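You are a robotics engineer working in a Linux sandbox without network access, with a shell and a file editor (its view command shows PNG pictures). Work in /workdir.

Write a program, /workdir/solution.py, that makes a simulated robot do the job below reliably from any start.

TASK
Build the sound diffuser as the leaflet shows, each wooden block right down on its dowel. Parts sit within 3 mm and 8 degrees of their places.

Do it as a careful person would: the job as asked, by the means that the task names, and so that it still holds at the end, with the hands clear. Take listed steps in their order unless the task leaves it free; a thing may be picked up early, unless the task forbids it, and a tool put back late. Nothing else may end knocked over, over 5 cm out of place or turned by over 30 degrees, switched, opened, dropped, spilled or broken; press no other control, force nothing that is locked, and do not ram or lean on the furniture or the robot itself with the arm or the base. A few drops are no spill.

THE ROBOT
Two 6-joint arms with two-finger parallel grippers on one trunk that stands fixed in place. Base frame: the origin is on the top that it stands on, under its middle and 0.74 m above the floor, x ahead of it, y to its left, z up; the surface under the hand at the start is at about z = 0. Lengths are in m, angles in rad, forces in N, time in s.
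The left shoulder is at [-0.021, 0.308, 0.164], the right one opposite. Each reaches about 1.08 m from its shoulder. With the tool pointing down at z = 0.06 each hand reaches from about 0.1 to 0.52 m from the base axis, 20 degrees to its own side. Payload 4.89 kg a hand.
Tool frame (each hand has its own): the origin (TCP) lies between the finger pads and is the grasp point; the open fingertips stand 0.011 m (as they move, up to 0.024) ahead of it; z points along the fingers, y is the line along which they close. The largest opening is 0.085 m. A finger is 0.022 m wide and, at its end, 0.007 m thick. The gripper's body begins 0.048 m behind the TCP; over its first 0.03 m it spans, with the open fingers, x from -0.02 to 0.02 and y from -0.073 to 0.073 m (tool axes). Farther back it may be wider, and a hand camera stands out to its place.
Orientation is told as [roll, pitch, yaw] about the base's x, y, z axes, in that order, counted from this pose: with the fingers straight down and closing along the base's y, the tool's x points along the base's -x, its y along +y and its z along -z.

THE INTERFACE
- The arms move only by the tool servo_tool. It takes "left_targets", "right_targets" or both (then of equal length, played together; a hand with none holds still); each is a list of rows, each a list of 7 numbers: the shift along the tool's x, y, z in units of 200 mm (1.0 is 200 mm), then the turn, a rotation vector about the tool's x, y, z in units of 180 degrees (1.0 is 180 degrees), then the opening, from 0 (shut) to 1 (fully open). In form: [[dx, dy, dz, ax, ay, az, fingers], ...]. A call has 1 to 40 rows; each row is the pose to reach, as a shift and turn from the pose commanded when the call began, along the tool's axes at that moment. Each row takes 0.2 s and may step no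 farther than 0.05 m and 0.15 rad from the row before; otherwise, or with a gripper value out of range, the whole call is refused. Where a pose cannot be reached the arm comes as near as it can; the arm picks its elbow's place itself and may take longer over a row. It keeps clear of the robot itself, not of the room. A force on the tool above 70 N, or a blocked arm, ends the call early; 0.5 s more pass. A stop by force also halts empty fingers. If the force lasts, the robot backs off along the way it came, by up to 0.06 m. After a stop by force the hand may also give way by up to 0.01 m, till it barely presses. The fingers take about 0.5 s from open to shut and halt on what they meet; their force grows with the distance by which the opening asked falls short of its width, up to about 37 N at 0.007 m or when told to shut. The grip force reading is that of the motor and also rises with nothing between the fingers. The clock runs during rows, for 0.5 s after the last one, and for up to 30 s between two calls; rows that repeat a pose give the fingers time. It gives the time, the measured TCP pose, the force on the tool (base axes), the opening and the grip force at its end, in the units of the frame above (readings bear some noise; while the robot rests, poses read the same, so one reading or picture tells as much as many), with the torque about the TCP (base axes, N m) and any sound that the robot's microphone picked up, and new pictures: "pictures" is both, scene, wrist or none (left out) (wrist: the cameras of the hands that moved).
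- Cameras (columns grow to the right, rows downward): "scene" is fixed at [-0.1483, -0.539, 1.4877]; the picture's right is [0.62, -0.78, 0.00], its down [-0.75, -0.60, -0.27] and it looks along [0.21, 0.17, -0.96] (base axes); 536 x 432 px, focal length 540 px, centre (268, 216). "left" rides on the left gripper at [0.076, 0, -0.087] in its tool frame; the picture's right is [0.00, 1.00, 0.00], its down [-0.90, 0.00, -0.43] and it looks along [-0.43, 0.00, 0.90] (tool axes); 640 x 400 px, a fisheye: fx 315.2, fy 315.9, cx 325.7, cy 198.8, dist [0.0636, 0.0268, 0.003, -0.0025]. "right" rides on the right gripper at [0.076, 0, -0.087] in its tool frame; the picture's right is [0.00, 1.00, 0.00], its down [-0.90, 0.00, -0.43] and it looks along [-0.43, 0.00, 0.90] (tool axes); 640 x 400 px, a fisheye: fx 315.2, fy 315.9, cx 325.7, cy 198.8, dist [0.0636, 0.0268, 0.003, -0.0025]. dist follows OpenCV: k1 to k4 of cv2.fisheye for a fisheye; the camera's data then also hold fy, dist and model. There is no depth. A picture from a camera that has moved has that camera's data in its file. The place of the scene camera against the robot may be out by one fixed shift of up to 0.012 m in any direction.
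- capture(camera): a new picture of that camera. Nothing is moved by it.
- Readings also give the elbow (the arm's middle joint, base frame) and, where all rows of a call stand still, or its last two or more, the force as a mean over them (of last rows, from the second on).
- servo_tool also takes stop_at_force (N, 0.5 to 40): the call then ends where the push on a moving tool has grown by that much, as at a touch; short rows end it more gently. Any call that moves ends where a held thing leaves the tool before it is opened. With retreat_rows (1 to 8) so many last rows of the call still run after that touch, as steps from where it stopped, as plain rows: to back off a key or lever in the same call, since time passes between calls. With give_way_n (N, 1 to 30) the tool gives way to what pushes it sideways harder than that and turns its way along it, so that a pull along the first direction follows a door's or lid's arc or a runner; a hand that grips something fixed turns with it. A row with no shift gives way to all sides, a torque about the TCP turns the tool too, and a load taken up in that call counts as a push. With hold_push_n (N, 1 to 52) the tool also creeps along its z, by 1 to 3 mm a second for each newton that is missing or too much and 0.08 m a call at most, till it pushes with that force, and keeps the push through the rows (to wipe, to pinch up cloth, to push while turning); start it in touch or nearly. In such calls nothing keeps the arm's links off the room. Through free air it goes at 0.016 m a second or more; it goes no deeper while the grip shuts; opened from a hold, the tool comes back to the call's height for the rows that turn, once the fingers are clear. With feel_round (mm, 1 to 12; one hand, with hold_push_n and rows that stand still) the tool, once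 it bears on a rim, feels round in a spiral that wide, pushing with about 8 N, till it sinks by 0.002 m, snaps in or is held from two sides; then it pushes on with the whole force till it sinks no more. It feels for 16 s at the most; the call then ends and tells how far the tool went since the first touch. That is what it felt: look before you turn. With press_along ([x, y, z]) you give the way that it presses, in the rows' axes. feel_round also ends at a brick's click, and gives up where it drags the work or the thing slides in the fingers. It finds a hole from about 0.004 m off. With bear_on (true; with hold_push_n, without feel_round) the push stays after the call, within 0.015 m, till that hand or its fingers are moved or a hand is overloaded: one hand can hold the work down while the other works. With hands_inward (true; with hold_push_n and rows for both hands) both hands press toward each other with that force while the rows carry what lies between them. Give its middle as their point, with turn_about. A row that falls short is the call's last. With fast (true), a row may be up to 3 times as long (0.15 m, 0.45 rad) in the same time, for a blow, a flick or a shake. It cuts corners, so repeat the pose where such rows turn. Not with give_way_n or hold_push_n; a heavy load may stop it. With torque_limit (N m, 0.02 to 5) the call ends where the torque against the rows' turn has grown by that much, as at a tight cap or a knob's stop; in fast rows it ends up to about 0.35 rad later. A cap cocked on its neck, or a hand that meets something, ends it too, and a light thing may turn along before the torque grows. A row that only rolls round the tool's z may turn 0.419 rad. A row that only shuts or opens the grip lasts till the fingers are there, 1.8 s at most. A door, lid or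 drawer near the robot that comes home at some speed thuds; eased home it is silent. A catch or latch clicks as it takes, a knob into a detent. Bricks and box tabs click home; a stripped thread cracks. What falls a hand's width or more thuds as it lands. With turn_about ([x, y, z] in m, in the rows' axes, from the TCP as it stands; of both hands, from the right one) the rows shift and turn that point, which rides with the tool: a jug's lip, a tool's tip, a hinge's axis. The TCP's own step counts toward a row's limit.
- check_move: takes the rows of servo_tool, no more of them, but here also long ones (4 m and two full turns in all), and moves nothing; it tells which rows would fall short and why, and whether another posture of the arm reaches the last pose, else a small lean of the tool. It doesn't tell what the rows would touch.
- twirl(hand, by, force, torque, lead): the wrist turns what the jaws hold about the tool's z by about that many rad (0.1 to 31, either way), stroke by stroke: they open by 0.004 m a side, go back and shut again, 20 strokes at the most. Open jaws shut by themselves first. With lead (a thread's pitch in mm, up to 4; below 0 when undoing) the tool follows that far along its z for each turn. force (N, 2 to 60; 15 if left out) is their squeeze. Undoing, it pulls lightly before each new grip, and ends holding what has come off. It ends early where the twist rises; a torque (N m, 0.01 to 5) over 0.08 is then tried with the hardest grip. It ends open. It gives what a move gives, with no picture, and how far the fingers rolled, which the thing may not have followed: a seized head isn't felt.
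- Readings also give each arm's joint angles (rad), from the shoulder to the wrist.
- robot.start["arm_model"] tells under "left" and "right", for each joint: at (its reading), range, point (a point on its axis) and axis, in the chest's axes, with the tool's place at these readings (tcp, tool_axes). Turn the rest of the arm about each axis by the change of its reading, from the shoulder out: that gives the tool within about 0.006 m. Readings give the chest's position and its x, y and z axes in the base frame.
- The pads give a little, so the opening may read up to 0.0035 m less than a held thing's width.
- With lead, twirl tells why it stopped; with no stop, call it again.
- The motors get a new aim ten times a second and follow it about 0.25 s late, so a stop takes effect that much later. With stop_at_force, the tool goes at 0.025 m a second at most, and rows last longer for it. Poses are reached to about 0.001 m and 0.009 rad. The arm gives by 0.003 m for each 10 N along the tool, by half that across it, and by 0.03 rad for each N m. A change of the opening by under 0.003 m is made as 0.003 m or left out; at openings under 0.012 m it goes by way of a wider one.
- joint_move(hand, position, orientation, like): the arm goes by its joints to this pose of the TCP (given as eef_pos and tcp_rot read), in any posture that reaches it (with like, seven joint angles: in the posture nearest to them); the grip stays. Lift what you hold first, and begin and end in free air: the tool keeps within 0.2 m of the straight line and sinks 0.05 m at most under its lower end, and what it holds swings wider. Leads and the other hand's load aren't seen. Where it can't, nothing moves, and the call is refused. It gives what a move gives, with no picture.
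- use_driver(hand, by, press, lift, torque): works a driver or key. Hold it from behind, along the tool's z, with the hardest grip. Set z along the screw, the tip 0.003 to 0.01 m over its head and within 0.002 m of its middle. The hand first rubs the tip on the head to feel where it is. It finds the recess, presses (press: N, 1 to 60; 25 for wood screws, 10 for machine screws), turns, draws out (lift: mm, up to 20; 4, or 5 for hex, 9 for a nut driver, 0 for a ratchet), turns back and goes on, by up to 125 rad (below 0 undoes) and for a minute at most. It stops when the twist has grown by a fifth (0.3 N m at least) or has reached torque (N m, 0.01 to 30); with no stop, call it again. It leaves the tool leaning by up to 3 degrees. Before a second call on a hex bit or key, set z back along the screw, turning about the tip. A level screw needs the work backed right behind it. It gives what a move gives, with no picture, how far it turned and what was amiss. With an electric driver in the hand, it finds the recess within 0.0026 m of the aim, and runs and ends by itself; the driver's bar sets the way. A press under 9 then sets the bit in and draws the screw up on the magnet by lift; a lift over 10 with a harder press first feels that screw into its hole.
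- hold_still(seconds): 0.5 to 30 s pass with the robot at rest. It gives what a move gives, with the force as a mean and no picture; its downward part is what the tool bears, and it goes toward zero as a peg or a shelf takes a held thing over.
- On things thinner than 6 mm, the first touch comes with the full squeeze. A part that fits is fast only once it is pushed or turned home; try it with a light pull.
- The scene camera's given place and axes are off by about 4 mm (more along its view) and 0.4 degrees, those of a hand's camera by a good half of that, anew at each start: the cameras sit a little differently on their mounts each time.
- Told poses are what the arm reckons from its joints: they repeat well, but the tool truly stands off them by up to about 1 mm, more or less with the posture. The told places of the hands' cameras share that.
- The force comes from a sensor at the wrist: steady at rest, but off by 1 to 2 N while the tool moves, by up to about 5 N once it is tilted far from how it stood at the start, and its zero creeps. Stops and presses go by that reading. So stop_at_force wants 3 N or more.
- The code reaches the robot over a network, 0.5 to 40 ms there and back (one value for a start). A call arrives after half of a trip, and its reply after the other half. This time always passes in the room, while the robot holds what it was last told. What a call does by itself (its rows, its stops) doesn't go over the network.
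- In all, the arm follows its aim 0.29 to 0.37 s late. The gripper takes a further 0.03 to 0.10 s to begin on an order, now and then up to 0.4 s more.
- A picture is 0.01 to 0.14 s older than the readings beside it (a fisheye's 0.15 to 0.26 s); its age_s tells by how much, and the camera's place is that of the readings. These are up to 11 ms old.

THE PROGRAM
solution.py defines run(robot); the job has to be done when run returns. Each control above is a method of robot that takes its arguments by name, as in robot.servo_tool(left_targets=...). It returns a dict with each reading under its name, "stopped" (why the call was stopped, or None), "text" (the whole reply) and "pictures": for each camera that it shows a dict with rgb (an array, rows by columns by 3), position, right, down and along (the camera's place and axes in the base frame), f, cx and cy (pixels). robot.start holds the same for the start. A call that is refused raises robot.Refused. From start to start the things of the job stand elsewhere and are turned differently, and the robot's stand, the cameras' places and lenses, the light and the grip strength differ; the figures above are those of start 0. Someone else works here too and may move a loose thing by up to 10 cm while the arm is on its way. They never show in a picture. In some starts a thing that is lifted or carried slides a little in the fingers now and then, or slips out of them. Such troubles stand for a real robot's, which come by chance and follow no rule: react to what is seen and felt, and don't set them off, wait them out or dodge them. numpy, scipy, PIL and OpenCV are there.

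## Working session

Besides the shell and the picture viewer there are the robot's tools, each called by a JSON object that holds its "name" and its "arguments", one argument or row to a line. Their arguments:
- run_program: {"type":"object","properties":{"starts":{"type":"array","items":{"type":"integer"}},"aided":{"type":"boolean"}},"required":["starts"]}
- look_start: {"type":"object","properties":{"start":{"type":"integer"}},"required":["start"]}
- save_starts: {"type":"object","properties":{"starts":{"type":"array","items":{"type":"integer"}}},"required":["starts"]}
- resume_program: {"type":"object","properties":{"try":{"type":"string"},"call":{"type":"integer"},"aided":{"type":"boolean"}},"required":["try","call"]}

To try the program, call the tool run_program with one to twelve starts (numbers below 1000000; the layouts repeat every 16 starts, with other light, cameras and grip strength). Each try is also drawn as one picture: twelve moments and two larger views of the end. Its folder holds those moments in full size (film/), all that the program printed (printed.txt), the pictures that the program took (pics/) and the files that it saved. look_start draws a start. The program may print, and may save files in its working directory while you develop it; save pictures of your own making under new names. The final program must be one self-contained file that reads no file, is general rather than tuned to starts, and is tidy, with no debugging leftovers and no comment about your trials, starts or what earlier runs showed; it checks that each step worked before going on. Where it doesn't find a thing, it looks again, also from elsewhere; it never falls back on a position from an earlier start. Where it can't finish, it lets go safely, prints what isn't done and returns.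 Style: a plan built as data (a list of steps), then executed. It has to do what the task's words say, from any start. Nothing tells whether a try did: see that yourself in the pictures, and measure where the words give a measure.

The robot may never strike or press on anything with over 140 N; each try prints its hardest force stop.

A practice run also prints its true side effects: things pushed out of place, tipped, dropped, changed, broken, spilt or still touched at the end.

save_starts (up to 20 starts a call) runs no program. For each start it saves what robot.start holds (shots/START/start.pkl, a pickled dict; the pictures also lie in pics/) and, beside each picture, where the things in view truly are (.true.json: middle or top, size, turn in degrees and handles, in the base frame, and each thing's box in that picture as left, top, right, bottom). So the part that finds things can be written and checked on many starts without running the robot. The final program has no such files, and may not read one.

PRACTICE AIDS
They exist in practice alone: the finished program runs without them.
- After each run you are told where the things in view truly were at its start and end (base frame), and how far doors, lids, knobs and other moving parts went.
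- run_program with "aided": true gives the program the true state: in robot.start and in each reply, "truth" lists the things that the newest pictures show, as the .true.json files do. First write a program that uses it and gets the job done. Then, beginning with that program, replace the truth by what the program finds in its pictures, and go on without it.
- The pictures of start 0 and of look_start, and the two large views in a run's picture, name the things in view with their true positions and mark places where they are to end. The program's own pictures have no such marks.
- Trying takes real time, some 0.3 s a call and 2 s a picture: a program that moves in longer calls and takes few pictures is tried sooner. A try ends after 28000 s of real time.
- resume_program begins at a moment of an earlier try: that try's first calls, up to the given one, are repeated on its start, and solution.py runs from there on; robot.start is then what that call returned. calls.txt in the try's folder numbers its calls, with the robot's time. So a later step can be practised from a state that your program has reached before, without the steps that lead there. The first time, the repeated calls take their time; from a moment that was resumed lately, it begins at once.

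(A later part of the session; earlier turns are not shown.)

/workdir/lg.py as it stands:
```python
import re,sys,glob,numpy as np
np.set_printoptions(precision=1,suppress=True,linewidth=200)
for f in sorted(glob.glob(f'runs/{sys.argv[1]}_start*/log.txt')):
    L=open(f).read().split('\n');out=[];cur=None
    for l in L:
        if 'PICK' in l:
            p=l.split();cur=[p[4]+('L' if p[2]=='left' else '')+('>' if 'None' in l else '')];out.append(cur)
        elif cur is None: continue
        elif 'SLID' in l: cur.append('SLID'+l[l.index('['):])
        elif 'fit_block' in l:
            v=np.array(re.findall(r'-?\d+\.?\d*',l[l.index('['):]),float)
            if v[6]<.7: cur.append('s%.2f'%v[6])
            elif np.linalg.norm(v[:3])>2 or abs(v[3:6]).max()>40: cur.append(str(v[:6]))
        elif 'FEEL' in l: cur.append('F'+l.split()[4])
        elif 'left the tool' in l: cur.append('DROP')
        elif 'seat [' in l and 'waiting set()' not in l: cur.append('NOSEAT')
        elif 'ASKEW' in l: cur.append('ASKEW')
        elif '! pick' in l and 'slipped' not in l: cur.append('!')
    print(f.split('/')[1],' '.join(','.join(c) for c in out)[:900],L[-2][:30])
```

{"name": "run_program", "arguments": {
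  "starts": [32,35,39,42,43,44,46,47]
}}

```text
start 32: the program ran to its end; ended at 1241 s after 460 calls; force stops 0; side effects: none; picture: runs/018_start32/film.png
truly, at the start (base frame, m): dowel board middle [0.297, -0.32, 0.016], turned -90.0 degrees; padauk block middle [0.365, -0.75, 0.04], turned -115.0 degrees; maple block middle [0.275, -0.697, 0.015], turned 2.0 degrees; walnut block middle [0.419, -0.678, 0.053], turned -107.0 degrees; cherry block middle [0.188, -0.74, 0.028], turned 96.0 degrees; padauk block middle [0.299, -0.585, 0.04], turned -106.0 degrees; cherry block middle [0.189, -0.579, 0.028], turned -79.0 degrees; walnut block middle [0.397, -0.595, 0.053], turned -77.0 degrees; cherry block middle [0.308, 0.133, 0.028], turned 60.0 degrees; padauk block middle [0.331, -0.498, 0.04], turned -69.0 degrees; maple block middle [0.219, -0.489, 0.015], turned 132.0 degrees; walnut block middle [0.407, -0.525, 0.053], turned -95.0 degrees; maple block middle [0.103, 0.045, 0.015], turned 19.0 degrees; padauk block middle [0.303, 0.04, 0.04], turned 31.0 degrees; maple block middle [0.225, 0.006, 0.015], turned -66.0 degrees; walnut block middle [0.421, -0.064, 0.053], turned -95.0 degrees
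truly, at the end (base frame, m): dowel board middle [0.299, -0.315, 0.016], turned -92.0 degrees; padauk block middle [0.372, -0.233, 0.058], turned 178.0 degrees; maple block middle [0.371, -0.275, 0.033], turned -92.0 degrees; walnut block middle [0.37, -0.317, 0.071], turned 88.0 degrees; cherry block middle [0.331, -0.232, 0.046], turned -3.0 degrees; padauk block middle [0.367, -0.401, 0.058], turned 178.0 degrees; cherry block middle [0.369, -0.36, 0.046], turned 88.0 degrees; walnut block middle [0.329, -0.274, 0.071], turned 88.0 degrees; cherry block middle [0.328, -0.316, 0.046], turned -2.0 degrees; padauk block middle [0.286, -0.315, 0.058], turned -92.0 degrees; maple block middle [0.285, -0.356, 0.033], turned 179.0 degrees; walnut block middle [0.289, -0.23, 0.071], turned 88.0 degrees; maple block middle [0.287, -0.273, 0.033], turned 88.0 degrees; padauk block middle [0.326, -0.358, 0.058], turned -92.0 degrees; maple block middle [0.247, -0.229, 0.033], turned 178.0 degrees; walnut block middle [0.283, -0.398, 0.071], turned 88.0 degrees
the cherry block cannot be taken as planned; trying anew
The diffuser is built.

start 35: the program ran to its end; ended at 1229 s after 467 calls; force stops 0; side effects: none; picture: runs/018_start35/film.png
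truly, at the start (base frame, m): dowel board middle [0.268, -0.4, 0.016], turned -93.0 degrees; padauk block middle [0.33, -0.878, 0.04], turned -88.0 degrees; maple block middle [0.042, -0.715, 0.015], turned -43.0 degrees; walnut block middle [0.276, -0.781, 0.053], turned -128.0 degrees; cherry block middle [0.092, -0.825, 0.028], turned 179.0 degrees; padauk block middle [0.297, -0.698, 0.04], turned -75.0 degrees; cherry block middle [0.178, -0.663, 0.028], turned -90.0 degrees; walnut block middle [0.372, -0.687, 0.053], turned -87.0 degrees; cherry block middle [0.41, 0.026, 0.028], turned -112.0 degrees; padauk block middle [0.245, -0.604, 0.04], turned -71.0 degrees; maple block middle [0.109, -0.532, 0.015], turned -22.0 degrees; walnut block middle [0.362, -0.577, 0.053], turned -97.0 degrees; maple block middle [0.181, 0.005, 0.015], turned -93.0 degrees; padauk block middle [0.413, -0.07, 0.04], turned 88.0 degrees; maple block middle [0.257, -0.123, 0.015], turned -102.0 degrees; walnut block middle [0.432, -0.168, 0.053], turned -78.0 degrees
truly, at the end (base frame, m): dowel board middle [0.266, -0.402, 0.016], turned -93.0 degrees; padauk block middle [0.341, -0.322, 0.058], turned 87.0 degrees; maple block middle [0.339, -0.364, 0.033], turned 177.0 degrees; walnut block middle [0.209, -0.441, 0.071], turned -93.0 degrees; cherry block middle [0.211, -0.399, 0.046], turned -4.0 degrees; padauk block middle [0.293, -0.445, 0.058], turned -3.0 degrees; cherry block middle [0.335, -0.448, 0.046], turned 177.0 degrees; walnut block middle [0.258, -0.317, 0.071], turned -94.0 degrees; cherry block middle [0.3, -0.32, 0.046], turned -93.0 degrees; padauk block middle [0.332, -0.49, 0.058], turned 177.0 degrees; maple block middle [0.251, -0.444, 0.033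], turned 87.0 degrees; walnut block middle [0.248, -0.485, 0.071], turned -93.0 degrees; maple block middle [0.291, -0.488, 0.033], turned -3.0 degrees; padauk block middle [0.253, -0.402, 0.058], turned -3.0 degrees; maple block middle [0.216, -0.315, 0.033], turned -93.0 degrees; walnut block middle [0.337, -0.406, 0.071], turned -3.0 degrees
The diffuser is built.

start 39: the program ran to its end; ended at 1152 s after 445 calls; force stops 0; side effects: none; picture: runs/018_start39/film.png
truly, at the start (base frame, m): dowel board middle [0.3, -0.198, 0.016], turned -87.0 degrees; padauk block middle [0.389, -0.65, 0.04], turned 163.0 degrees; maple block middle [0.377, -0.568, 0.015], turned -51.0 degrees; walnut block middle [0.445, -0.49, 0.053], turned -80.0 degrees; cherry block middle [0.218, -0.667, 0.028], turned -4.0 degrees; padauk block middle [0.317, -0.451, 0.04], turned 165.0 degrees; cherry block middle [0.201, -0.485, 0.028], turned -124.0 degrees; walnut block middle [0.471, -0.384, 0.053], turned -104.0 degrees; cherry block middle [0.339, 0.176, 0.028], turned 43.0 degrees; padauk block middle [0.32, -0.36, 0.04], turned 58.0 degrees; maple block middle [0.205, -0.371, 0.015], turned -65.0 degrees; walnut block middle [0.389, -0.409, 0.053], turned -92.0 degrees; maple block middle [0.113, 0.176, 0.015], turned 100.0 degrees; padauk block middle [0.441, 0.164, 0.04], turned 99.0 degrees; maple block middle [0.222, 0.134, 0.015], turned 114.0 degrees; walnut block middle [0.379, 0.041, 0.053], turned -75.0 degrees
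truly, at the end (base frame, m): dowel board middle [0.3, -0.198, 0.016], turned -87.0 degrees; padauk block middle [0.367, -0.111, 0.058], turned 93.0 degrees; maple block middle [0.369, -0.153, 0.033], turned -87.0 degrees; walnut block middle [0.371, -0.195, 0.071], turned -87.0 degrees; cherry block middle [0.325, -0.112, 0.046], turned -177.0 degrees; padauk block middle [0.331, -0.239, 0.058], turned 2.0 degrees; cherry block middle [0.373, -0.236, 0.046], turned 2.0 degrees; walnut block middle [0.327, -0.155, 0.071], turned -177.0 degrees; cherry block middle [0.329, -0.197, 0.046], turned 3.0 degrees; padauk block middle [0.287, -0.199, 0.058], turned -87.0 degrees; maple block middle [0.289, -0.241, 0.033], turned 3.0 degrees; walnut block middle [0.291, -0.283, 0.071], turned 3.0 degrees; maple block middle [0.241, -0.117, 0.033], turned 3.0 degrees; padauk block middle [0.375, -0.278, 0.058], turned 3.0 degrees; maple block middle [0.285, -0.157, 0.033], turned 3.0 degrees; walnut block middle [0.283, -0.115, 0.071], turned -87.0 degrees
the maple block cannot be taken as planned; trying anew
The diffuser is built.

start 42: the program ran to its end; ended at 1425 s after 551 calls; force stops 0; side effects: none; picture: runs/018_start42/film.png
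truly, at the start (base frame, m): dowel board middle [0.286, -0.512, 0.016], turned -7.0 degrees; padauk block middle [0.293, -0.958, 0.04], turned 124.0 degrees; maple block middle [0.284, -0.878, 0.015], turned -63.0 degrees; walnut block middle [0.42, -0.854, 0.053], turned -70.0 degrees; cherry block middle [0.056, -0.931, 0.028], turned -55.0 degrees; padauk block middle [0.298, -0.785, 0.04], turned -67.0 degrees; cherry block middle [0.102, -0.767, 0.028], turned -125.0 degrees; walnut block middle [0.377, -0.772, 0.053], turned -89.0 degrees; cherry block middle [0.338, -0.172, 0.028], turned 134.0 degrees; padauk block middle [0.279, -0.709, 0.04], turned -118.0 degrees; maple block middle [0.149, -0.683, 0.015], turned 107.0 degrees; walnut block middle [0.387, -0.687, 0.053], turned -94.0 degrees; maple block middle [0.157, -0.161, 0.015], turned -116.0 degrees; padauk block middle [0.461, -0.174, 0.04], turned -51.0 degrees; maple block middle [0.127, -0.26, 0.015], turned -85.0 degrees; walnut block middle [0.376, -0.249, 0.053], turned -105.0 degrees
truly, at the end (base frame, m): dowel board middle [0.285, -0.511, 0.016], turned -7.0 degrees; padauk block middle [0.377, -0.451, 0.058], turned 83.0 degrees; maple block middle [0.325, -0.529, 0.033], turned 172.0 degrees; walnut block middle [0.319, -0.571, 0.071], turned -97.0 degrees; cherry block middle [0.361, -0.576, 0.046], turned -97.0 degrees; padauk block middle [0.33, -0.487, 0.058], turned -98.0 degrees; cherry block middle [0.335, -0.445, 0.046], turned 173.0 degrees; walnut block middle [0.366, -0.534, 0.071], turned -98.0 degrees; cherry block middle [0.278, -0.565, 0.046], turned -8.0 degrees; padauk block middle [0.283, -0.524, 0.058], turned -97.0 degrees; maple block middle [0.372, -0.492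, 0.033], turned 82.0 degrees; walnut block middle [0.2, -0.513, 0.071], turned -98.0 degrees; maple block middle [0.194, -0.554, 0.033], turned -97.0 degrees; padauk block middle [0.236, -0.56, 0.058], turned -98.0 degrees; maple block middle [0.241, -0.518, 0.033], turned 173.0 degrees; walnut block middle [0.247, -0.477, 0.071], turned -8.0 degrees
the padauk block slipped from the fingers; trying anew
the padauk block does not go onto its dowel; trying anew
a pose is out of the right arm's reach; trying anew
The diffuser is built.

start 43: the program ran to its end; ended at 1838 s after 721 calls; force stops 0; side effects: none; picture: runs/018_start43/film.png
truly, at the start (base frame, m): dowel board middle [0.294, -0.325, 0.016], turned 22.0 degrees; padauk block middle [0.321, -0.744, 0.04], turned 58.0 degrees; maple block middle [0.233, -0.667, 0.015], turned -158.0 degrees; walnut block middle [0.35, -0.671, 0.053], turned -120.0 degrees; cherry block middle [0.109, -0.639, 0.028], turned -96.0 degrees; padauk block middle [0.292, -0.594, 0.04], turned -63.0 degrees; cherry block middle [0.186, -0.597, 0.028], turned -88.0 degrees; walnut block middle [0.379, -0.591, 0.053], turned 2.0 degrees; cherry block middle [0.284, 0.029, 0.028], turned -5.0 degrees; padauk block middle [0.299, -0.521, 0.04], turned -52.0 degrees; maple block middle [0.196, -0.525, 0.015], turned -119.0 degrees; walnut block middle [0.373, -0.505, 0.053], turned -73.0 degrees; maple block middle [0.281, 0.134, 0.015], turned -122.0 degrees; padauk block middle [0.348, 0.041, 0.04], turned 20.0 degrees; maple block middle [0.254, -0.038, 0.015], turned -110.0 degrees; walnut block middle [0.466, -0.077, 0.053], turned -68.0 degrees
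truly, at the end (base frame, m): dowel board middle [0.294, -0.324, 0.016], turned 21.0 degrees; padauk block middle [0.322, -0.282, 0.058], turned 22.0 degrees; maple block middle [0.362, -0.268, 0.033], turned 111.0 degrees; walnut block middle [0.353, -0.36, 0.071], turned 112.0 degrees; cherry block middle [0.392, -0.346, 0.046], turned -159.0 degrees; padauk block middle [0.346, -0.228, 0.058], turned -69.0 degrees; cherry block middle [0.308, -0.243, 0.046], turned 111.0 degrees; walnut block middle [0.244, -0.312, 0.071], turned -158.0 degrees; cherry block middle [0.284, -0.298, 0.046], turned -69.0 degrees; padauk block middle [0.298, -0.337, 0.058], turned 21.0 degrees; maple block middle [0.259, -0.352, 0.033], turned -69.0 degrees; walnut block middle [0.22, -0.367, 0.071], turned 21.0 degrees; maple block middle [0.337, -0.322, 0.033], turned -159.0 degrees; padauk block middle [0.274, -0.391, 0.058], turned 22.0 degrees; maple block middle [0.229, -0.274, 0.033], turned -159.0 degrees; walnut block middle [0.377, -0.307, 0.071], turned -69.0 degrees
the walnut block slipped from the fingers; trying anew
the walnut block slipped from the fingers; trying anew
the walnut block slipped from the fingers; trying anew
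the walnut block cannot be taken as planned; trying anew
The diffuser is built.

start 44: the program ran to its end; ended at 1460 s after 639 calls; force stops 0; side effects: none; picture: runs/018_start44/film.png
truly, at the start (base frame, m): dowel board middle [0.195, -0.218, 0.016], turned 105.0 degrees; padauk block middle [0.336, -0.679, 0.04], turned 30.0 degrees; maple block middle [0.216, -0.572, 0.015], turned -59.0 degrees; walnut block middle [0.434, -0.541, 0.053], turned -101.0 degrees; cherry block middle [0.114, -0.699, 0.028], turned 175.0 degrees; padauk block middle [0.3, -0.518, 0.04], turned -58.0 degrees; cherry block middle [0.218, -0.484, 0.028], turned 56.0 degrees; walnut block middle [0.444, -0.481, 0.053], turned -89.0 degrees; cherry block middle [0.394, 0.1, 0.028], turned -70.0 degrees; padauk block middle [0.371, -0.33, 0.04], turned -102.0 degrees; maple block middle [0.297, -0.447, 0.015], turned -91.0 degrees; walnut block middle [0.386, -0.409, 0.053], turned 2.0 degrees; maple block middle [0.142, 0.172, 0.015], turned -79.0 degrees; padauk block middle [0.309, 0.104, 0.04], turned 71.0 degrees; maple block middle [0.153, -0.011, 0.015], turned -104.0 degrees; walnut block middle [0.394, 0.01, 0.053], turned -106.0 degrees
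truly, at the end (base frame, m): dowel board middle [0.196, -0.216, 0.016], turned 105.0 degrees; padauk block middle [0.149, -0.316, 0.058], turned -75.0 degrees; maple block middle [0.146, -0.143, 0.033], turned 15.0 degrees; walnut block middle [0.187, -0.132, 0.071], turned -75.0 degrees; cherry block middle [0.227, -0.121, 0.046], turned -75.0 degrees; padauk block middle [0.26, -0.243, 0.058], turned 15.0 degrees; cherry block middle [0.249, -0.202, 0.046], turned 15.0 degrees; walnut block middle [0.444, -0.481, 0.053], turned -89.0 degrees; cherry block middle [0.189, -0.305, 0.046], turned -75.0 degrees; padauk block middle [0.208, -0.213, 0.058], turned 15.0 degrees; maple block middle [0.138, -0.275, 0.033], turned 105.0 degrees; walnut block middle [0.386, -0.409, 0.053], turned 2.0 degrees; maple block middle [0.198, -0.173, 0.033], turned -75.0 degrees; padauk block middle [0.105, -0.153, 0.058], turned -75.0 degrees; maple block middle [0.27, -0.283, 0.033], turned -165.0 degrees; walnut block middle [0.238, -0.162, 0.071], turned -75.0 degrees
a pose is out of the right arm's reach; trying anew
a pose is out of the right arm's reach; trying anew
the left arm was held up on its way; trying anew
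the left arm was held up on its way; trying anew
the left arm was held up on its way; trying anew
the left arm was held up on its way; trying anew
the left arm was held up on its way; trying anew
the left arm was held up on its way; trying anew
the left arm was held up on its way; trying anew
the left arm was held up on its way; trying anew
the left arm was held up on its way; trying anew
the left arm was held up on its way; trying anew
the left arm was held up on its way; trying anew
the left arm was held up on its way; trying anew
the left arm was held up on its way; trying anew
the left arm was held up on its way; trying anew
the left arm was held up on its way; trying anew
the left arm was held up on its way; trying anew
the left arm was held up on its way; trying anew
the left arm was held up on its way; trying anew
the left arm was held up on its way; trying anew
the left arm was held up on its way; trying anew
the left arm was held up on its way; trying anew
the left arm was held up on its way; trying anew
the left arm was held up on its way; trying anew
the left arm was held up on its way; trying anew
the left arm was held up on its way; trying anew
the left arm was held up on its way; trying anew
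the left arm was held up on its way; trying anew
the left arm was held up on its way; trying anew
the left arm was held up on its way; trying anew
the left arm was held up on its way; trying anew
Stopped: too many attempts. Not done: set walnut block 4; set walnut block 5; look the diffuser over.
Stopped: the left arm was held up on its way. Not done: withdraw the hands.

start 46: the program ran to its end; ended at 1542 s after 572 calls; force stops 0; side effects: none; picture: runs/018_start46/film.png
truly, at the start (base frame, m): dowel board middle [0.288, -0.041, 0.016], turned -94.0 degrees; padauk block middle [0.342, -0.44, 0.04], turned -65.0 degrees; maple block middle [0.162, -0.266, 0.015], turned -81.0 degrees; walnut block middle [0.46, -0.33, 0.053], turned -84.0 degrees; cherry block middle [0.261, -0.456, 0.028], turned -23.0 degrees; padauk block middle [0.353, -0.316, 0.04], turned -81.0 degrees; cherry block middle [0.227, -0.274, 0.028], turned -92.0 degrees; walnut block middle [0.462, -0.201, 0.053], turned -74.0 degrees; cherry block middle [0.339, 0.4, 0.028], turned -72.0 degrees; padauk block middle [0.279, -0.21, 0.04], turned -91.0 degrees; maple block middle [0.221, -0.205, 0.015], turned -98.0 degrees; walnut block middle [0.356, -0.247, 0.053], turned -90.0 degrees; maple block middle [0.15, 0.279, 0.015], turned -54.0 degrees; padauk block middle [0.38, 0.33, 0.04], turned -88.0 degrees; maple block middle [0.273, 0.321, 0.015], turned -22.0 degrees; walnut block middle [0.385, 0.257, 0.053], turned -63.0 degrees
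truly, at the end (base frame, m): dowel board middle [0.288, -0.041, 0.016], turned -96.0 degrees; padauk block middle [0.367, 0.035, 0.058], turned -96.0 degrees; maple block middle [0.242, 0.048, 0.033], turned 174.0 degrees; walnut block middle [0.321, -0.003, 0.071], turned -6.0 degrees; cherry block middle [0.224, -0.119, 0.046], turned 84.0 degrees; padauk block middle [0.274, -0.04, 0.058], turned 174.0 degrees; cherry block middle [0.233, -0.035, 0.046], turned -96.0 degrees; walnut block middle [0.283, 0.044, 0.071], turned 173.0 degrees; cherry block middle [0.317, -0.044, 0.046], turned -96.0 degrees; padauk block middle [0.349, -0.132, 0.058], turned 174.0 degrees; maple block middle [0.308, -0.128, 0.033], turned 175.0 degrees; walnut block middle [0.228, -0.077, 0.071], turned -96.0 degrees; maple block middle [0.279, 0.002, 0.033], turned 174.0 degrees; padauk block middle [0.238, 0.007, 0.058], turned 84.0 degrees; maple block middle [0.27, -0.082, 0.033], turned 174.0 degrees; walnut block middle [0.266, -0.123, 0.071], turned -96.0 degrees
the maple block slipped from the fingers; trying anew
the maple block cannot be taken as planned; trying anew
the walnut block slipped from the fingers; trying anew
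the walnut block slipped from the fingers; trying anew
The diffuser is built.

start 47: the program ran to its end; ended at 1152 s after 446 calls; force stops 0; side effects: none; picture: runs/018_start47/film.png
truly, at the start (base frame, m): dowel board middle [0.297, -0.42, 0.016], turned -90.0 degrees; padauk block middle [0.348, -0.878, 0.04], turned -123.0 degrees; maple block middle [0.213, -0.77, 0.015], turned 81.0 degrees; walnut block middle [0.385, -0.768, 0.053], turned -125.0 degrees; cherry block middle [0.249, -0.849, 0.028], turned -33.0 degrees; padauk block middle [0.292, -0.642, 0.04], turned -64.0 degrees; cherry block middle [0.116, -0.607, 0.028], turned -108.0 degrees; walnut block middle [0.363, -0.69, 0.053], turned -81.0 degrees; cherry block middle [0.386, -0.051, 0.028], turned 29.0 degrees; padauk block middle [0.287, -0.57, 0.04], turned 0.0 degrees; maple block middle [0.217, -0.603, 0.015], turned 50.0 degrees; walnut block middle [0.4, -0.575, 0.053], turned 172.0 degrees; maple block middle [0.102, -0.065, 0.015], turned -90.0 degrees; padauk block middle [0.295, -0.049, 0.04], turned 65.0 degrees; maple block middle [0.217, -0.152, 0.015], turned -113.0 degrees; walnut block middle [0.428, -0.13, 0.053], turned -68.0 degrees
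truly, at the end (base frame, m): dowel board middle [0.295, -0.419, 0.016], turned -91.0 degrees; padauk block middle [0.364, -0.505, 0.058], turned 89.0 degrees; maple block middle [0.367, -0.379, 0.033], turned -92.0 degrees; walnut block middle [0.366, -0.421, 0.071], turned -91.0 degrees; cherry block middle [0.365, -0.463, 0.046], turned -91.0 degrees; padauk block middle [0.323, -0.461, 0.058], turned -91.0 degrees; cherry block middle [0.324, -0.42, 0.046], turned -1.0 degrees; walnut block middle [0.28, -0.503, 0.071], turned -1.0 degrees; cherry block middle [0.326, -0.336, 0.046], turned 179.0 degrees; padauk block middle [0.368, -0.337, 0.058], turned -91.0 degrees; maple block middle [0.242, -0.334, 0.033], turned 89.0 degrees; walnut block middle [0.325, -0.378, 0.071], turned -91.0 degrees; maple block middle [0.283, -0.377, 0.033], turned -1.0 degrees; padauk block middle [0.282, -0.419, 0.058], turned -1.0 degrees; maple block middle [0.322, -0.504, 0.033], turned 0.0 degrees; walnut block middle [0.239, -0.46, 0.071], turned 178.0 degrees
the maple block cannot be taken as planned; trying anew
The diffuser is built.
```

```bash
cd /workdir; python3 lg.py 018 | sed 's/,s0\.[0-9]*//g' | cut -c1-700; grep -v "fit_b\|lower" runs/018_start44/log.txt | awk '/PICK left/{c++} $1>1130' | cut -c1-330 | head -60
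```

```text
018_start32 m m m,[ -1.2   0.7   0.6  -0.  232.   -0. ],[   1.3    0.8    0.8   -0.  -234.    -0. ] m,[  0.5   1.2  -0.9  -0.  -99.    0. ] p> m,F-1.4 c,! c,F-0.8 c,[-0.4  0.  -2.1 -1.   3.   2. ] c c c,[ 0.9  0.3 -2.5 -0.  -9.   0. ] p,[ 1.2  0.1 -4.5 -2.  12.  -4. ],SLID[1.2 0.1 -4.5 mm -2 12 -4 mrad] p p p p w w,[ 1.8  0.8 -0.5 -4.   3.   6. ] w w,[ 1.5  0.1 -4.9  0.  10.   0. ],SLID[1.5 0.0 -4.9 mm -4 6 3 mrad] w 1240.7 END cpu 106
018_start35 m m m m m> m,[-2.  -1.1  1.4 -1.   0.  -2. ],[ -0.9   0.3  -1.   -0.  188.    0. ] c c c,[ -4.2   0.1   0.2  -0.  252.    0. ],[   4.7    0.1    0.5    0.  -235.     0. ] c c,F-1.3 p p,[ -8.2   0.4   1.3  -0.  248.    0. ] p,[ -8.6  -0.1   1.   -0.  246.   -0. ] p w>,[-11.6  -0.    0.5   0.  228.   -0. ] p w w w w,F-1.2 w> w 1228.5 END cpu 105
018_start39 m m,! m m m m c c,[  0.7  -0.6  -3.3  -2.  -19.   -2. ],SLID[0.7 -0.6 -3.3 mm -2 -19 -2 mrad] c c,[ 0.4  0.8 -2.6  1.   3.   3. ] c,F-0.0 p p p p,[ 0.4  0.2 -3.7  1.   9.  -2. ],SLID[0.4 0.2 -3.7 mm 1 9 -2 mrad] p w w w w w 1151.9 END cpu 112
018_start42 m,[-0.3 -0.3 -3.1  0.   7.  -1. ],SLID[-0.3 -0.3 -3.1 mm 0 7 -1 mrad],F-0.7 m m,[ -2.9   0.2   0.8  -0.  171.   -0. ],[ -5.2   0.3   1.7   0.  276.    0. ] c>,[  1.8   0.7  -2.2  -1.  -33.    5. ] m,[-1.7  1.1  1.3  1.   3.   1. ] m c c c c c> c p p p p p>,DROP,ASKEW p,[  1.7   0.9  -0.9   1.  -40.   -2. ],NOSEAT,NOSEAT,NOSEAT p,! p w w w w w,[ -0.1   0.   -2.6   1.   11.  -10. ],[ 0.1  0.1 -5.5  0.  -2.   0. ],SLID[0.0 0.0 -5.5 mm 0 -2 -7 mrad],F-0.6 1425.2 END cpu 121
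018_start43 m m m m,F-1.0 p> c> p> m c,[ 0.7  0.4 -6.2 -0.   8.  -0. ],SLID[0.7 0.4 -6.2 mm -2 8 7 mrad],[ -6.7  -0.    1.1  -0.  249.   -0. ] c c,[ -4.5   0.3   0.5   0.  243.    0. ],[   4.7    0.4    0.    -0.  -245.     0. ] c,[ -5.3   0.4   1.8  -0.  249.    0. ] w> c p,[ 1.2  0.7 -1.8  1.  -3.  -2. ] p,[ 0.9  0.5 -2.2 -2.  16.  10. ],[ 0.9  0.4 -4.8  0.   1.  -0. ],SLID[0.9 0.3 -4.8 mm -0 1 -1 mrad] p p,[ -7.1   0.8   0.    0.  237.    0. ] w>,DROP w~> w~> w~> w~>,[ 1.1 -0.5 -6.7  0.  17.  -0. ],SLID[1.1 -0.4 -6.7 mm 0 16 3 mrad] p w w,DROP w,[ 1.3 -0.3 -1.5 -1.  -2.   0. ] w,[-10.4  -0.1   1.3  -0.  235.    0. 1837.8 END cpu 213
018_start44 m m m m c> m>,[ -3.   -0.5   0.8   0.  221.   -0. ] m c c,F-0.6 c c c w> p> p,! p,! p p p p pL wL wL wL 1460.1 END cpu 138
018_start46 mL,F0.4 mL,DROP mL mL,F0.4 m mL,! cL> mL,F-1.2 cL,F-0.0 cL cL cL c,F-1.5 p p p p p w w,DROP w~> w~L> w~L> w~> w w,DROP w,F-0.5 w w 1541.8 END cpu 160
018_start47 m,! m,F-0.9 m,F-0.0 m m p> m c c c c c p p p p p w w w w w 1151.8 END cpu 95
1131.3   planned padauk (2, 1) 0.12 cpu 110
1131.3 PICK left padauk p (0.372 -0.330 0.040 z1.00) m0.88/d0.38/p0.9 lean 0.00 -> (2, 1) (0.2085 -0.2132 0.0580 y-164.9) z1 
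1148.8   view 112 left (0.3722 -0.3298 0.2267 y-102.9) cpu 110
1155.4   view 113 left (0.3708 -0.3301 0.1172 y-102.9) cpu 111
1172.1   view 114 left (0.2088 -0.2132 0.2438 y15.3) cpu 111
1176.2   view 115 left (0.2084 -0.2127 0.1889 y14.9) cpu 111
1187.3   view 116 left (0.2077 -0.2131 0.2437 y14.9) cpu 111
1187.3    seat [(2, 1)] waiting set()
1187.3   planned walnut (4, 1) 0.03 cpu 114
1187.3 PICK left walnut w (0.145 0.110 0.052 z1.00) m0.00/d0.19/p1.2 lean 0.00 -> (4, 1) (0.1864 -0.1310 0.0705 y104.7) z1 
1198.8   view 117 left (0.1447 0.1099 0.2504 y179.2) cpu 114
1205.3   view 118 left (0.1442 0.1102 0.1430 y179.2) cpu 115
1216.1   view 119 left (0.1865 -0.1306 0.2684 y-75.4) cpu 115
1220.2   view 120 left (0.1872 -0.1331 0.2147 y-74.9) cpu 115
1231.2   view 121 left (0.1867 -0.1332 0.2697 y-74.9) cpu 115
1231.2    seat [(4, 1)] waiting set()
1231.2   planned walnut (3, 0) 0.12 cpu 117
1231.2 PICK left walnut w (0.395 0.010 0.052 z1.00) m0.87/d0.29/p1.2 lean 0.00 -> (3, 0) (0.2373 -0.1613 0.0705 y104.8) z1 
1236.9   view 122 left (0.3943 0.0110 0.2507 y-107.2) cpu 117
1243.6   view 123 left (0.3938 0.0096 0.1428 y-106.2) cpu 118
1252.2   view 124 left (0.2370 -0.1605 0.2687 y-75.3) cpu 118
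1255.4   view 125 left (0.2381 -0.1614 0.2396 y-74.8) cpu 118
1268.8   view 126 left (0.2384 -0.1615 0.2710 y-75.3) cpu 119
1268.8    seat [(3, 0)] waiting set()
1268.8   planned walnut (0, 1) 0.03 cpu 120
1268.8 PICK left walnut w (0.376 -0.130 0.052 z1.00) m0.86/d0.16/p1.1 lean 0.00 -> (0, 1) (0.2288 -0.2939 0.0705 y-165.1) z1 
1274.9   view 127 left (0.3758 -0.1292 0.2510 y-156.0) cpu 120
1281.6   view 128 left (0.3752 -0.1290 0.1424 y-156.4) cpu 120
1296.4   view 129 left (0.2286 -0.2941 0.2683 y15.1) cpu 121
1300.5   view 130 left (0.2307 -0.2934 0.2136 y14.6) cpu 121
1311.6   view 131 left (0.2299 -0.2933 0.2681 y15.1) cpu 121
1311.6    seat [(0, 1)] waiting set()
1311.6   planned walnut (1, 2) 1.82 cpu 122
1317.8   planned walnut (1, 2) 1.82 cpu 123
1322.7   planned walnut (1, 2) 1.82 cpu 123
1327.4   planned walnut (1, 2) 1.82 cpu 124
1332.2   planned walnut (1, 2) 1.82 cpu 124
1337.0   planned walnut (1, 2) 1.82 cpu 125
1341.8   planned walnut (1, 2) 1.82 cpu 125
1346.6   planned walnut (1, 2) 1.82 cpu 126
1351.4   planned walnut (1, 2) 1.82 cpu 126
1356.2   planned walnut (1, 2) 1.82 cpu 127
1360.9   planned walnut (1, 2) 1.82 cpu 127
1365.7   planned walnut (1, 2) 1.82 cpu 128
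1370.5   planned walnut (1, 2) 1.82 cpu 129
1375.3   planned walnut (1, 2) 1.82 cpu 129
1380.1   planned walnut (1, 2) 1.82 cpu 130
1384.9   planned walnut (1, 2) 1.82 cpu 130
1389.7   planned walnut (1, 2) 1.82 cpu 131
1394.5   planned walnut (1, 2) 1.82 cpu 131
1399.3   planned walnut (1, 2) 1.82 cpu 132
1404.1   planned walnut (1, 2) 1.82 cpu 132
1408.9   planned walnut (1, 2) 1.82 cpu 133
1413.7   planned walnut (1, 2) 1.82 cpu 133
1418.5   planned walnut (1, 2) 1.82 cpu 134
1423.3   planned walnut (1, 2) 1.82 cpu 135
1428.0   planned walnut (1, 2) 1.82 cpu 135
1432.8   planned walnut (1, 2) 1.82 cpu 136
1437.5   planned walnut (1, 2) 1.82 cpu 136
1442.3   planned walnut (1, 2) 1.82 cpu 137
```

```bash
cd /workdir; wc -l of0; grep "FAIL\|LOOP\|NO\|Error" of0 | cut -c1-220; awk '{print $(NF)}' of0 | sort -n | tail -3
```

```text
120 of0
5 w ~ [ 0.35 -0.71] NOROUTE1 walnut NOROUTE1 walnut NOROUTE1 walnut NOROUTE1 walnut NOROUTE1 walnut NOROUTE1 walnut FAIL walnut (4, 1) [('walnut', array([ 0.355, -0.71 ,  0.02 ]), np.float64(0.0))]
9 w ~ [ 0.33 -0.68] FAIL walnut (4, 1) [('walnut', array([ 0.332, -0.681,  0.02 ]), np.float64(0.0))]
10 w ~ [ 0.28 -0.68] NOROUTE1 walnut NOROUTE1 walnut NOROUTE1 walnut NOROUTE1 walnut NOROUTE1 walnut NOROUTE1 walnut NOROUTE1 walnut NOROUTE1 walnut NOROUTE1 walnut NOROUTE1 walnut NOROUTE1 walnut NOROUTE1 walnut NOROUTE
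11 w ^ [ 0.49 -0.12] NOROUTE1 walnut NOROUTE1 walnut NOROUTE1 walnut NOROUTE1 walnut NOROUTE1 walnut NOROUTE1 walnut NOROUTE1 walnut NOROUTE1 walnut NOROUTE1 walnut NOROUTE1 walnut NOROUTE1 walnut NOROUTE1 walnut NOROUTE
15 w ^ [ 0.35 -0.6 ] NOROUTE1 walnut NOROUTE1 walnut NOROUTE1 walnut NOROUTE1 walnut NOROUTE1 walnut NOROUTE1 walnut NOROUTE1 walnut NOROUTE1 walnut NOROUTE1 walnut NOROUTE1 walnut NOROUTE1 walnut NOROUTE1 walnut NOROUTE
21 w ~ [ 0.31 -0.24] NOROUTE1 walnut NOREST [('walnut', array([ 0.309, -0.24 ,  0.02 ]), np.float64(0.0))]
26 p ~ [ 0.28 -0.38] NOROUTE1 padauk FAIL padauk (4, 3) [('padauk', array([ 0.279, -0.38 ,  0.02 ]), np.float64(0.0))]
27 p ~ [ 0.2  -0.02] NOROUTE1 padauk NOROUTE1 padauk NOROUTE1 padauk NOROUTE1 padauk NOROUTE1 padauk NOROUTE1 padauk NOROUTE1 padauk NOROUTE1 padauk NOROUTE1 padauk NOROUTE1 padauk NOROUTE1 padauk NOROUTE1 padauk NOROUTE
31 w ~ [ 0.43 -0.19] NOROUTE1 walnut NOROUTE1 walnut NOROUTE1 walnut NOROUTE1 walnut NOROUTE1 walnut NOROUTE1 walnut NOROUTE1 walnut NOROUTE1 walnut NOROUTE1 walnut NOROUTE1 walnut NOROUTE1 walnut NOROUTE1 walnut NOREST 
40 w ~ [ 0.38 -0.19] NOROUTE1 walnut NOROUTE1 walnut NOROUTE1 walnut NOROUTE1 walnut NOROUTE1 walnut NOROUTE1 walnut NOROUTE1 walnut NOROUTE1 walnut NOROUTE1 walnut NOROUTE1 walnut NOROUTE1 walnut NOREST [('walnut', arra
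60 w ~ [ 0.4  -0.57] NOROUTE1 walnut NOROUTE1 walnut NOROUTE1 walnut NOROUTE1 walnut NOROUTE1 walnut NOROUTE1 walnut NOROUTE1 walnut NOROUTE1 walnut NOROUTE1 walnut NOROUTE1 walnut NOROUTE1 walnut NOROUTE1 walnut NOROUTE
61 p ~ [ 0.29 -0.69] p-4>~ p-4>~ p-4>~ p-4>~ p-4>~ p-4>~ p-4>~ p-4>~ p-4>~ p-4>~ p-4>~ p-4>~ p-4>~ p-4>~ p-4>~ p-4>~ LOOP [('padauk', array([ 0.257, -0.703,  0.02 ]), np.float64(0.0))]
63 p ~ [ 0.2  -0.57] NOROUTE1 padauk NOROUTE1 padauk NOROUTE1 padauk NOROUTE1 padauk NOROUTE1 padauk NOROUTE1 padauk NOROUTE1 padauk NOROUTE1 padauk NOROUTE1 padauk NOROUTE1 padauk NOROUTE1 padauk NOROUTE1 padauk NOROUTE
64 w ^ [ 0.41 -0.75] NOROUTE1 walnut NOROUTE1 walnut NOROUTE1 walnut NOROUTE1 walnut NOROUTE1 walnut NOROUTE1 walnut NOROUTE1 walnut NOROUTE1 walnut NOROUTE1 walnut NOROUTE1 walnut NOROUTE1 walnut NOROUTE1 walnut NOROUTE
69 w ~ [ 0.47 -0.59] NOROUTE1 walnut NOROUTE1 walnut NOROUTE1 walnut NOROUTE1 walnut NOROUTE1 walnut NOROUTE1 walnut NOROUTE1 walnut NOROUTE1 walnut NOROUTE1 walnut NOROUTE1 walnut NOROUTE1 walnut NOROUTE1 walnut NOROUTE
79 w ~ [ 0.28 -0.67] NOROUTE1 walnut NOROUTE1 walnut NOROUTE1 walnut NOROUTE1 walnut NOROUTE1 walnut NOROUTE1 walnut NOROUTE1 walnut NOROUTE1 walnut NOROUTE1 walnut NOROUTE1 walnut NOROUTE1 walnut NOROUTE1 walnut FAIL wa
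82 p ^ [ 0.16 -0.48] FAIL padauk (4, 3) [('padauk', array([ 0.157, -0.482,  0.04 ]), np.float64(-1.0))]
91 w ~ [ 0.49 -0.02] NOROUTE1 walnut NOROUTE1 walnut NOREST [('walnut', array([ 0.495, -0.019,  0.02 ]), np.float64(0.0))]
109 w ~ [ 0.4  -0.22] NOROUTE1 walnut NOROUTE1 walnut NOROUTE1 walnut NOROUTE1 walnut NOROUTE1 walnut NOROUTE1 walnut NOROUTE1 walnut NOROUTE1 walnut NOROUTE1 walnut NOROUTE1 walnut NOROUTE1 walnut NOROUTE1 walnut NOREST
10
11
15
```

```bash
cd /workdir; ls; wc -l src/*.py
```

```text
build.sh
cam.py
cand_a.pkl
cand_b.pkl
dev.py
held.pkl
lg.py
m1.py
m2.py
m3.py
m4.py
mont.py
mounts.pkl
o0
o1
of0
pics
runs
shots
sim.py
simall.sh
simf.py
solution.py
src
start0
t1.py
t10.py
t11.py
t12.py
t13.py
t14.py
t15.py
t16.py
t17.py
t18.py
t19.py
t2.py
t20.py
t21.py
t22.py
t23.py
t24.py
t25.py
t26.py
t27.py
t28.py
t29.py
t3.py
t30.py
t31.py
t32.py
t33.py
t34.py
t35.py
t36.py
t37.py
t38.py
t39.py
t4.py
t40.py
t41.py
t42.py
t5.py
t6.py
t7.py
t8.py
t9.py
v
worlds.pkl
   182 src/10_geo.py
   210 src/20_arm.py
   173 src/30_see.py
   118 src/35_board.py
   143 src/38_blocks.py
   106 src/39_fallen.py
   464 src/40_plan.py
   453 src/50_job.py
    62 src/arm0.py
    66 src/dbg.py
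    30 src/e1.py
    44 src/e2.py
    54 src/e3.py
    28 src/e4.py
    20 src/e5.py
    29 src/e6.py
    35 src/e7.py
    19 src/e8.py
  2236 total
```

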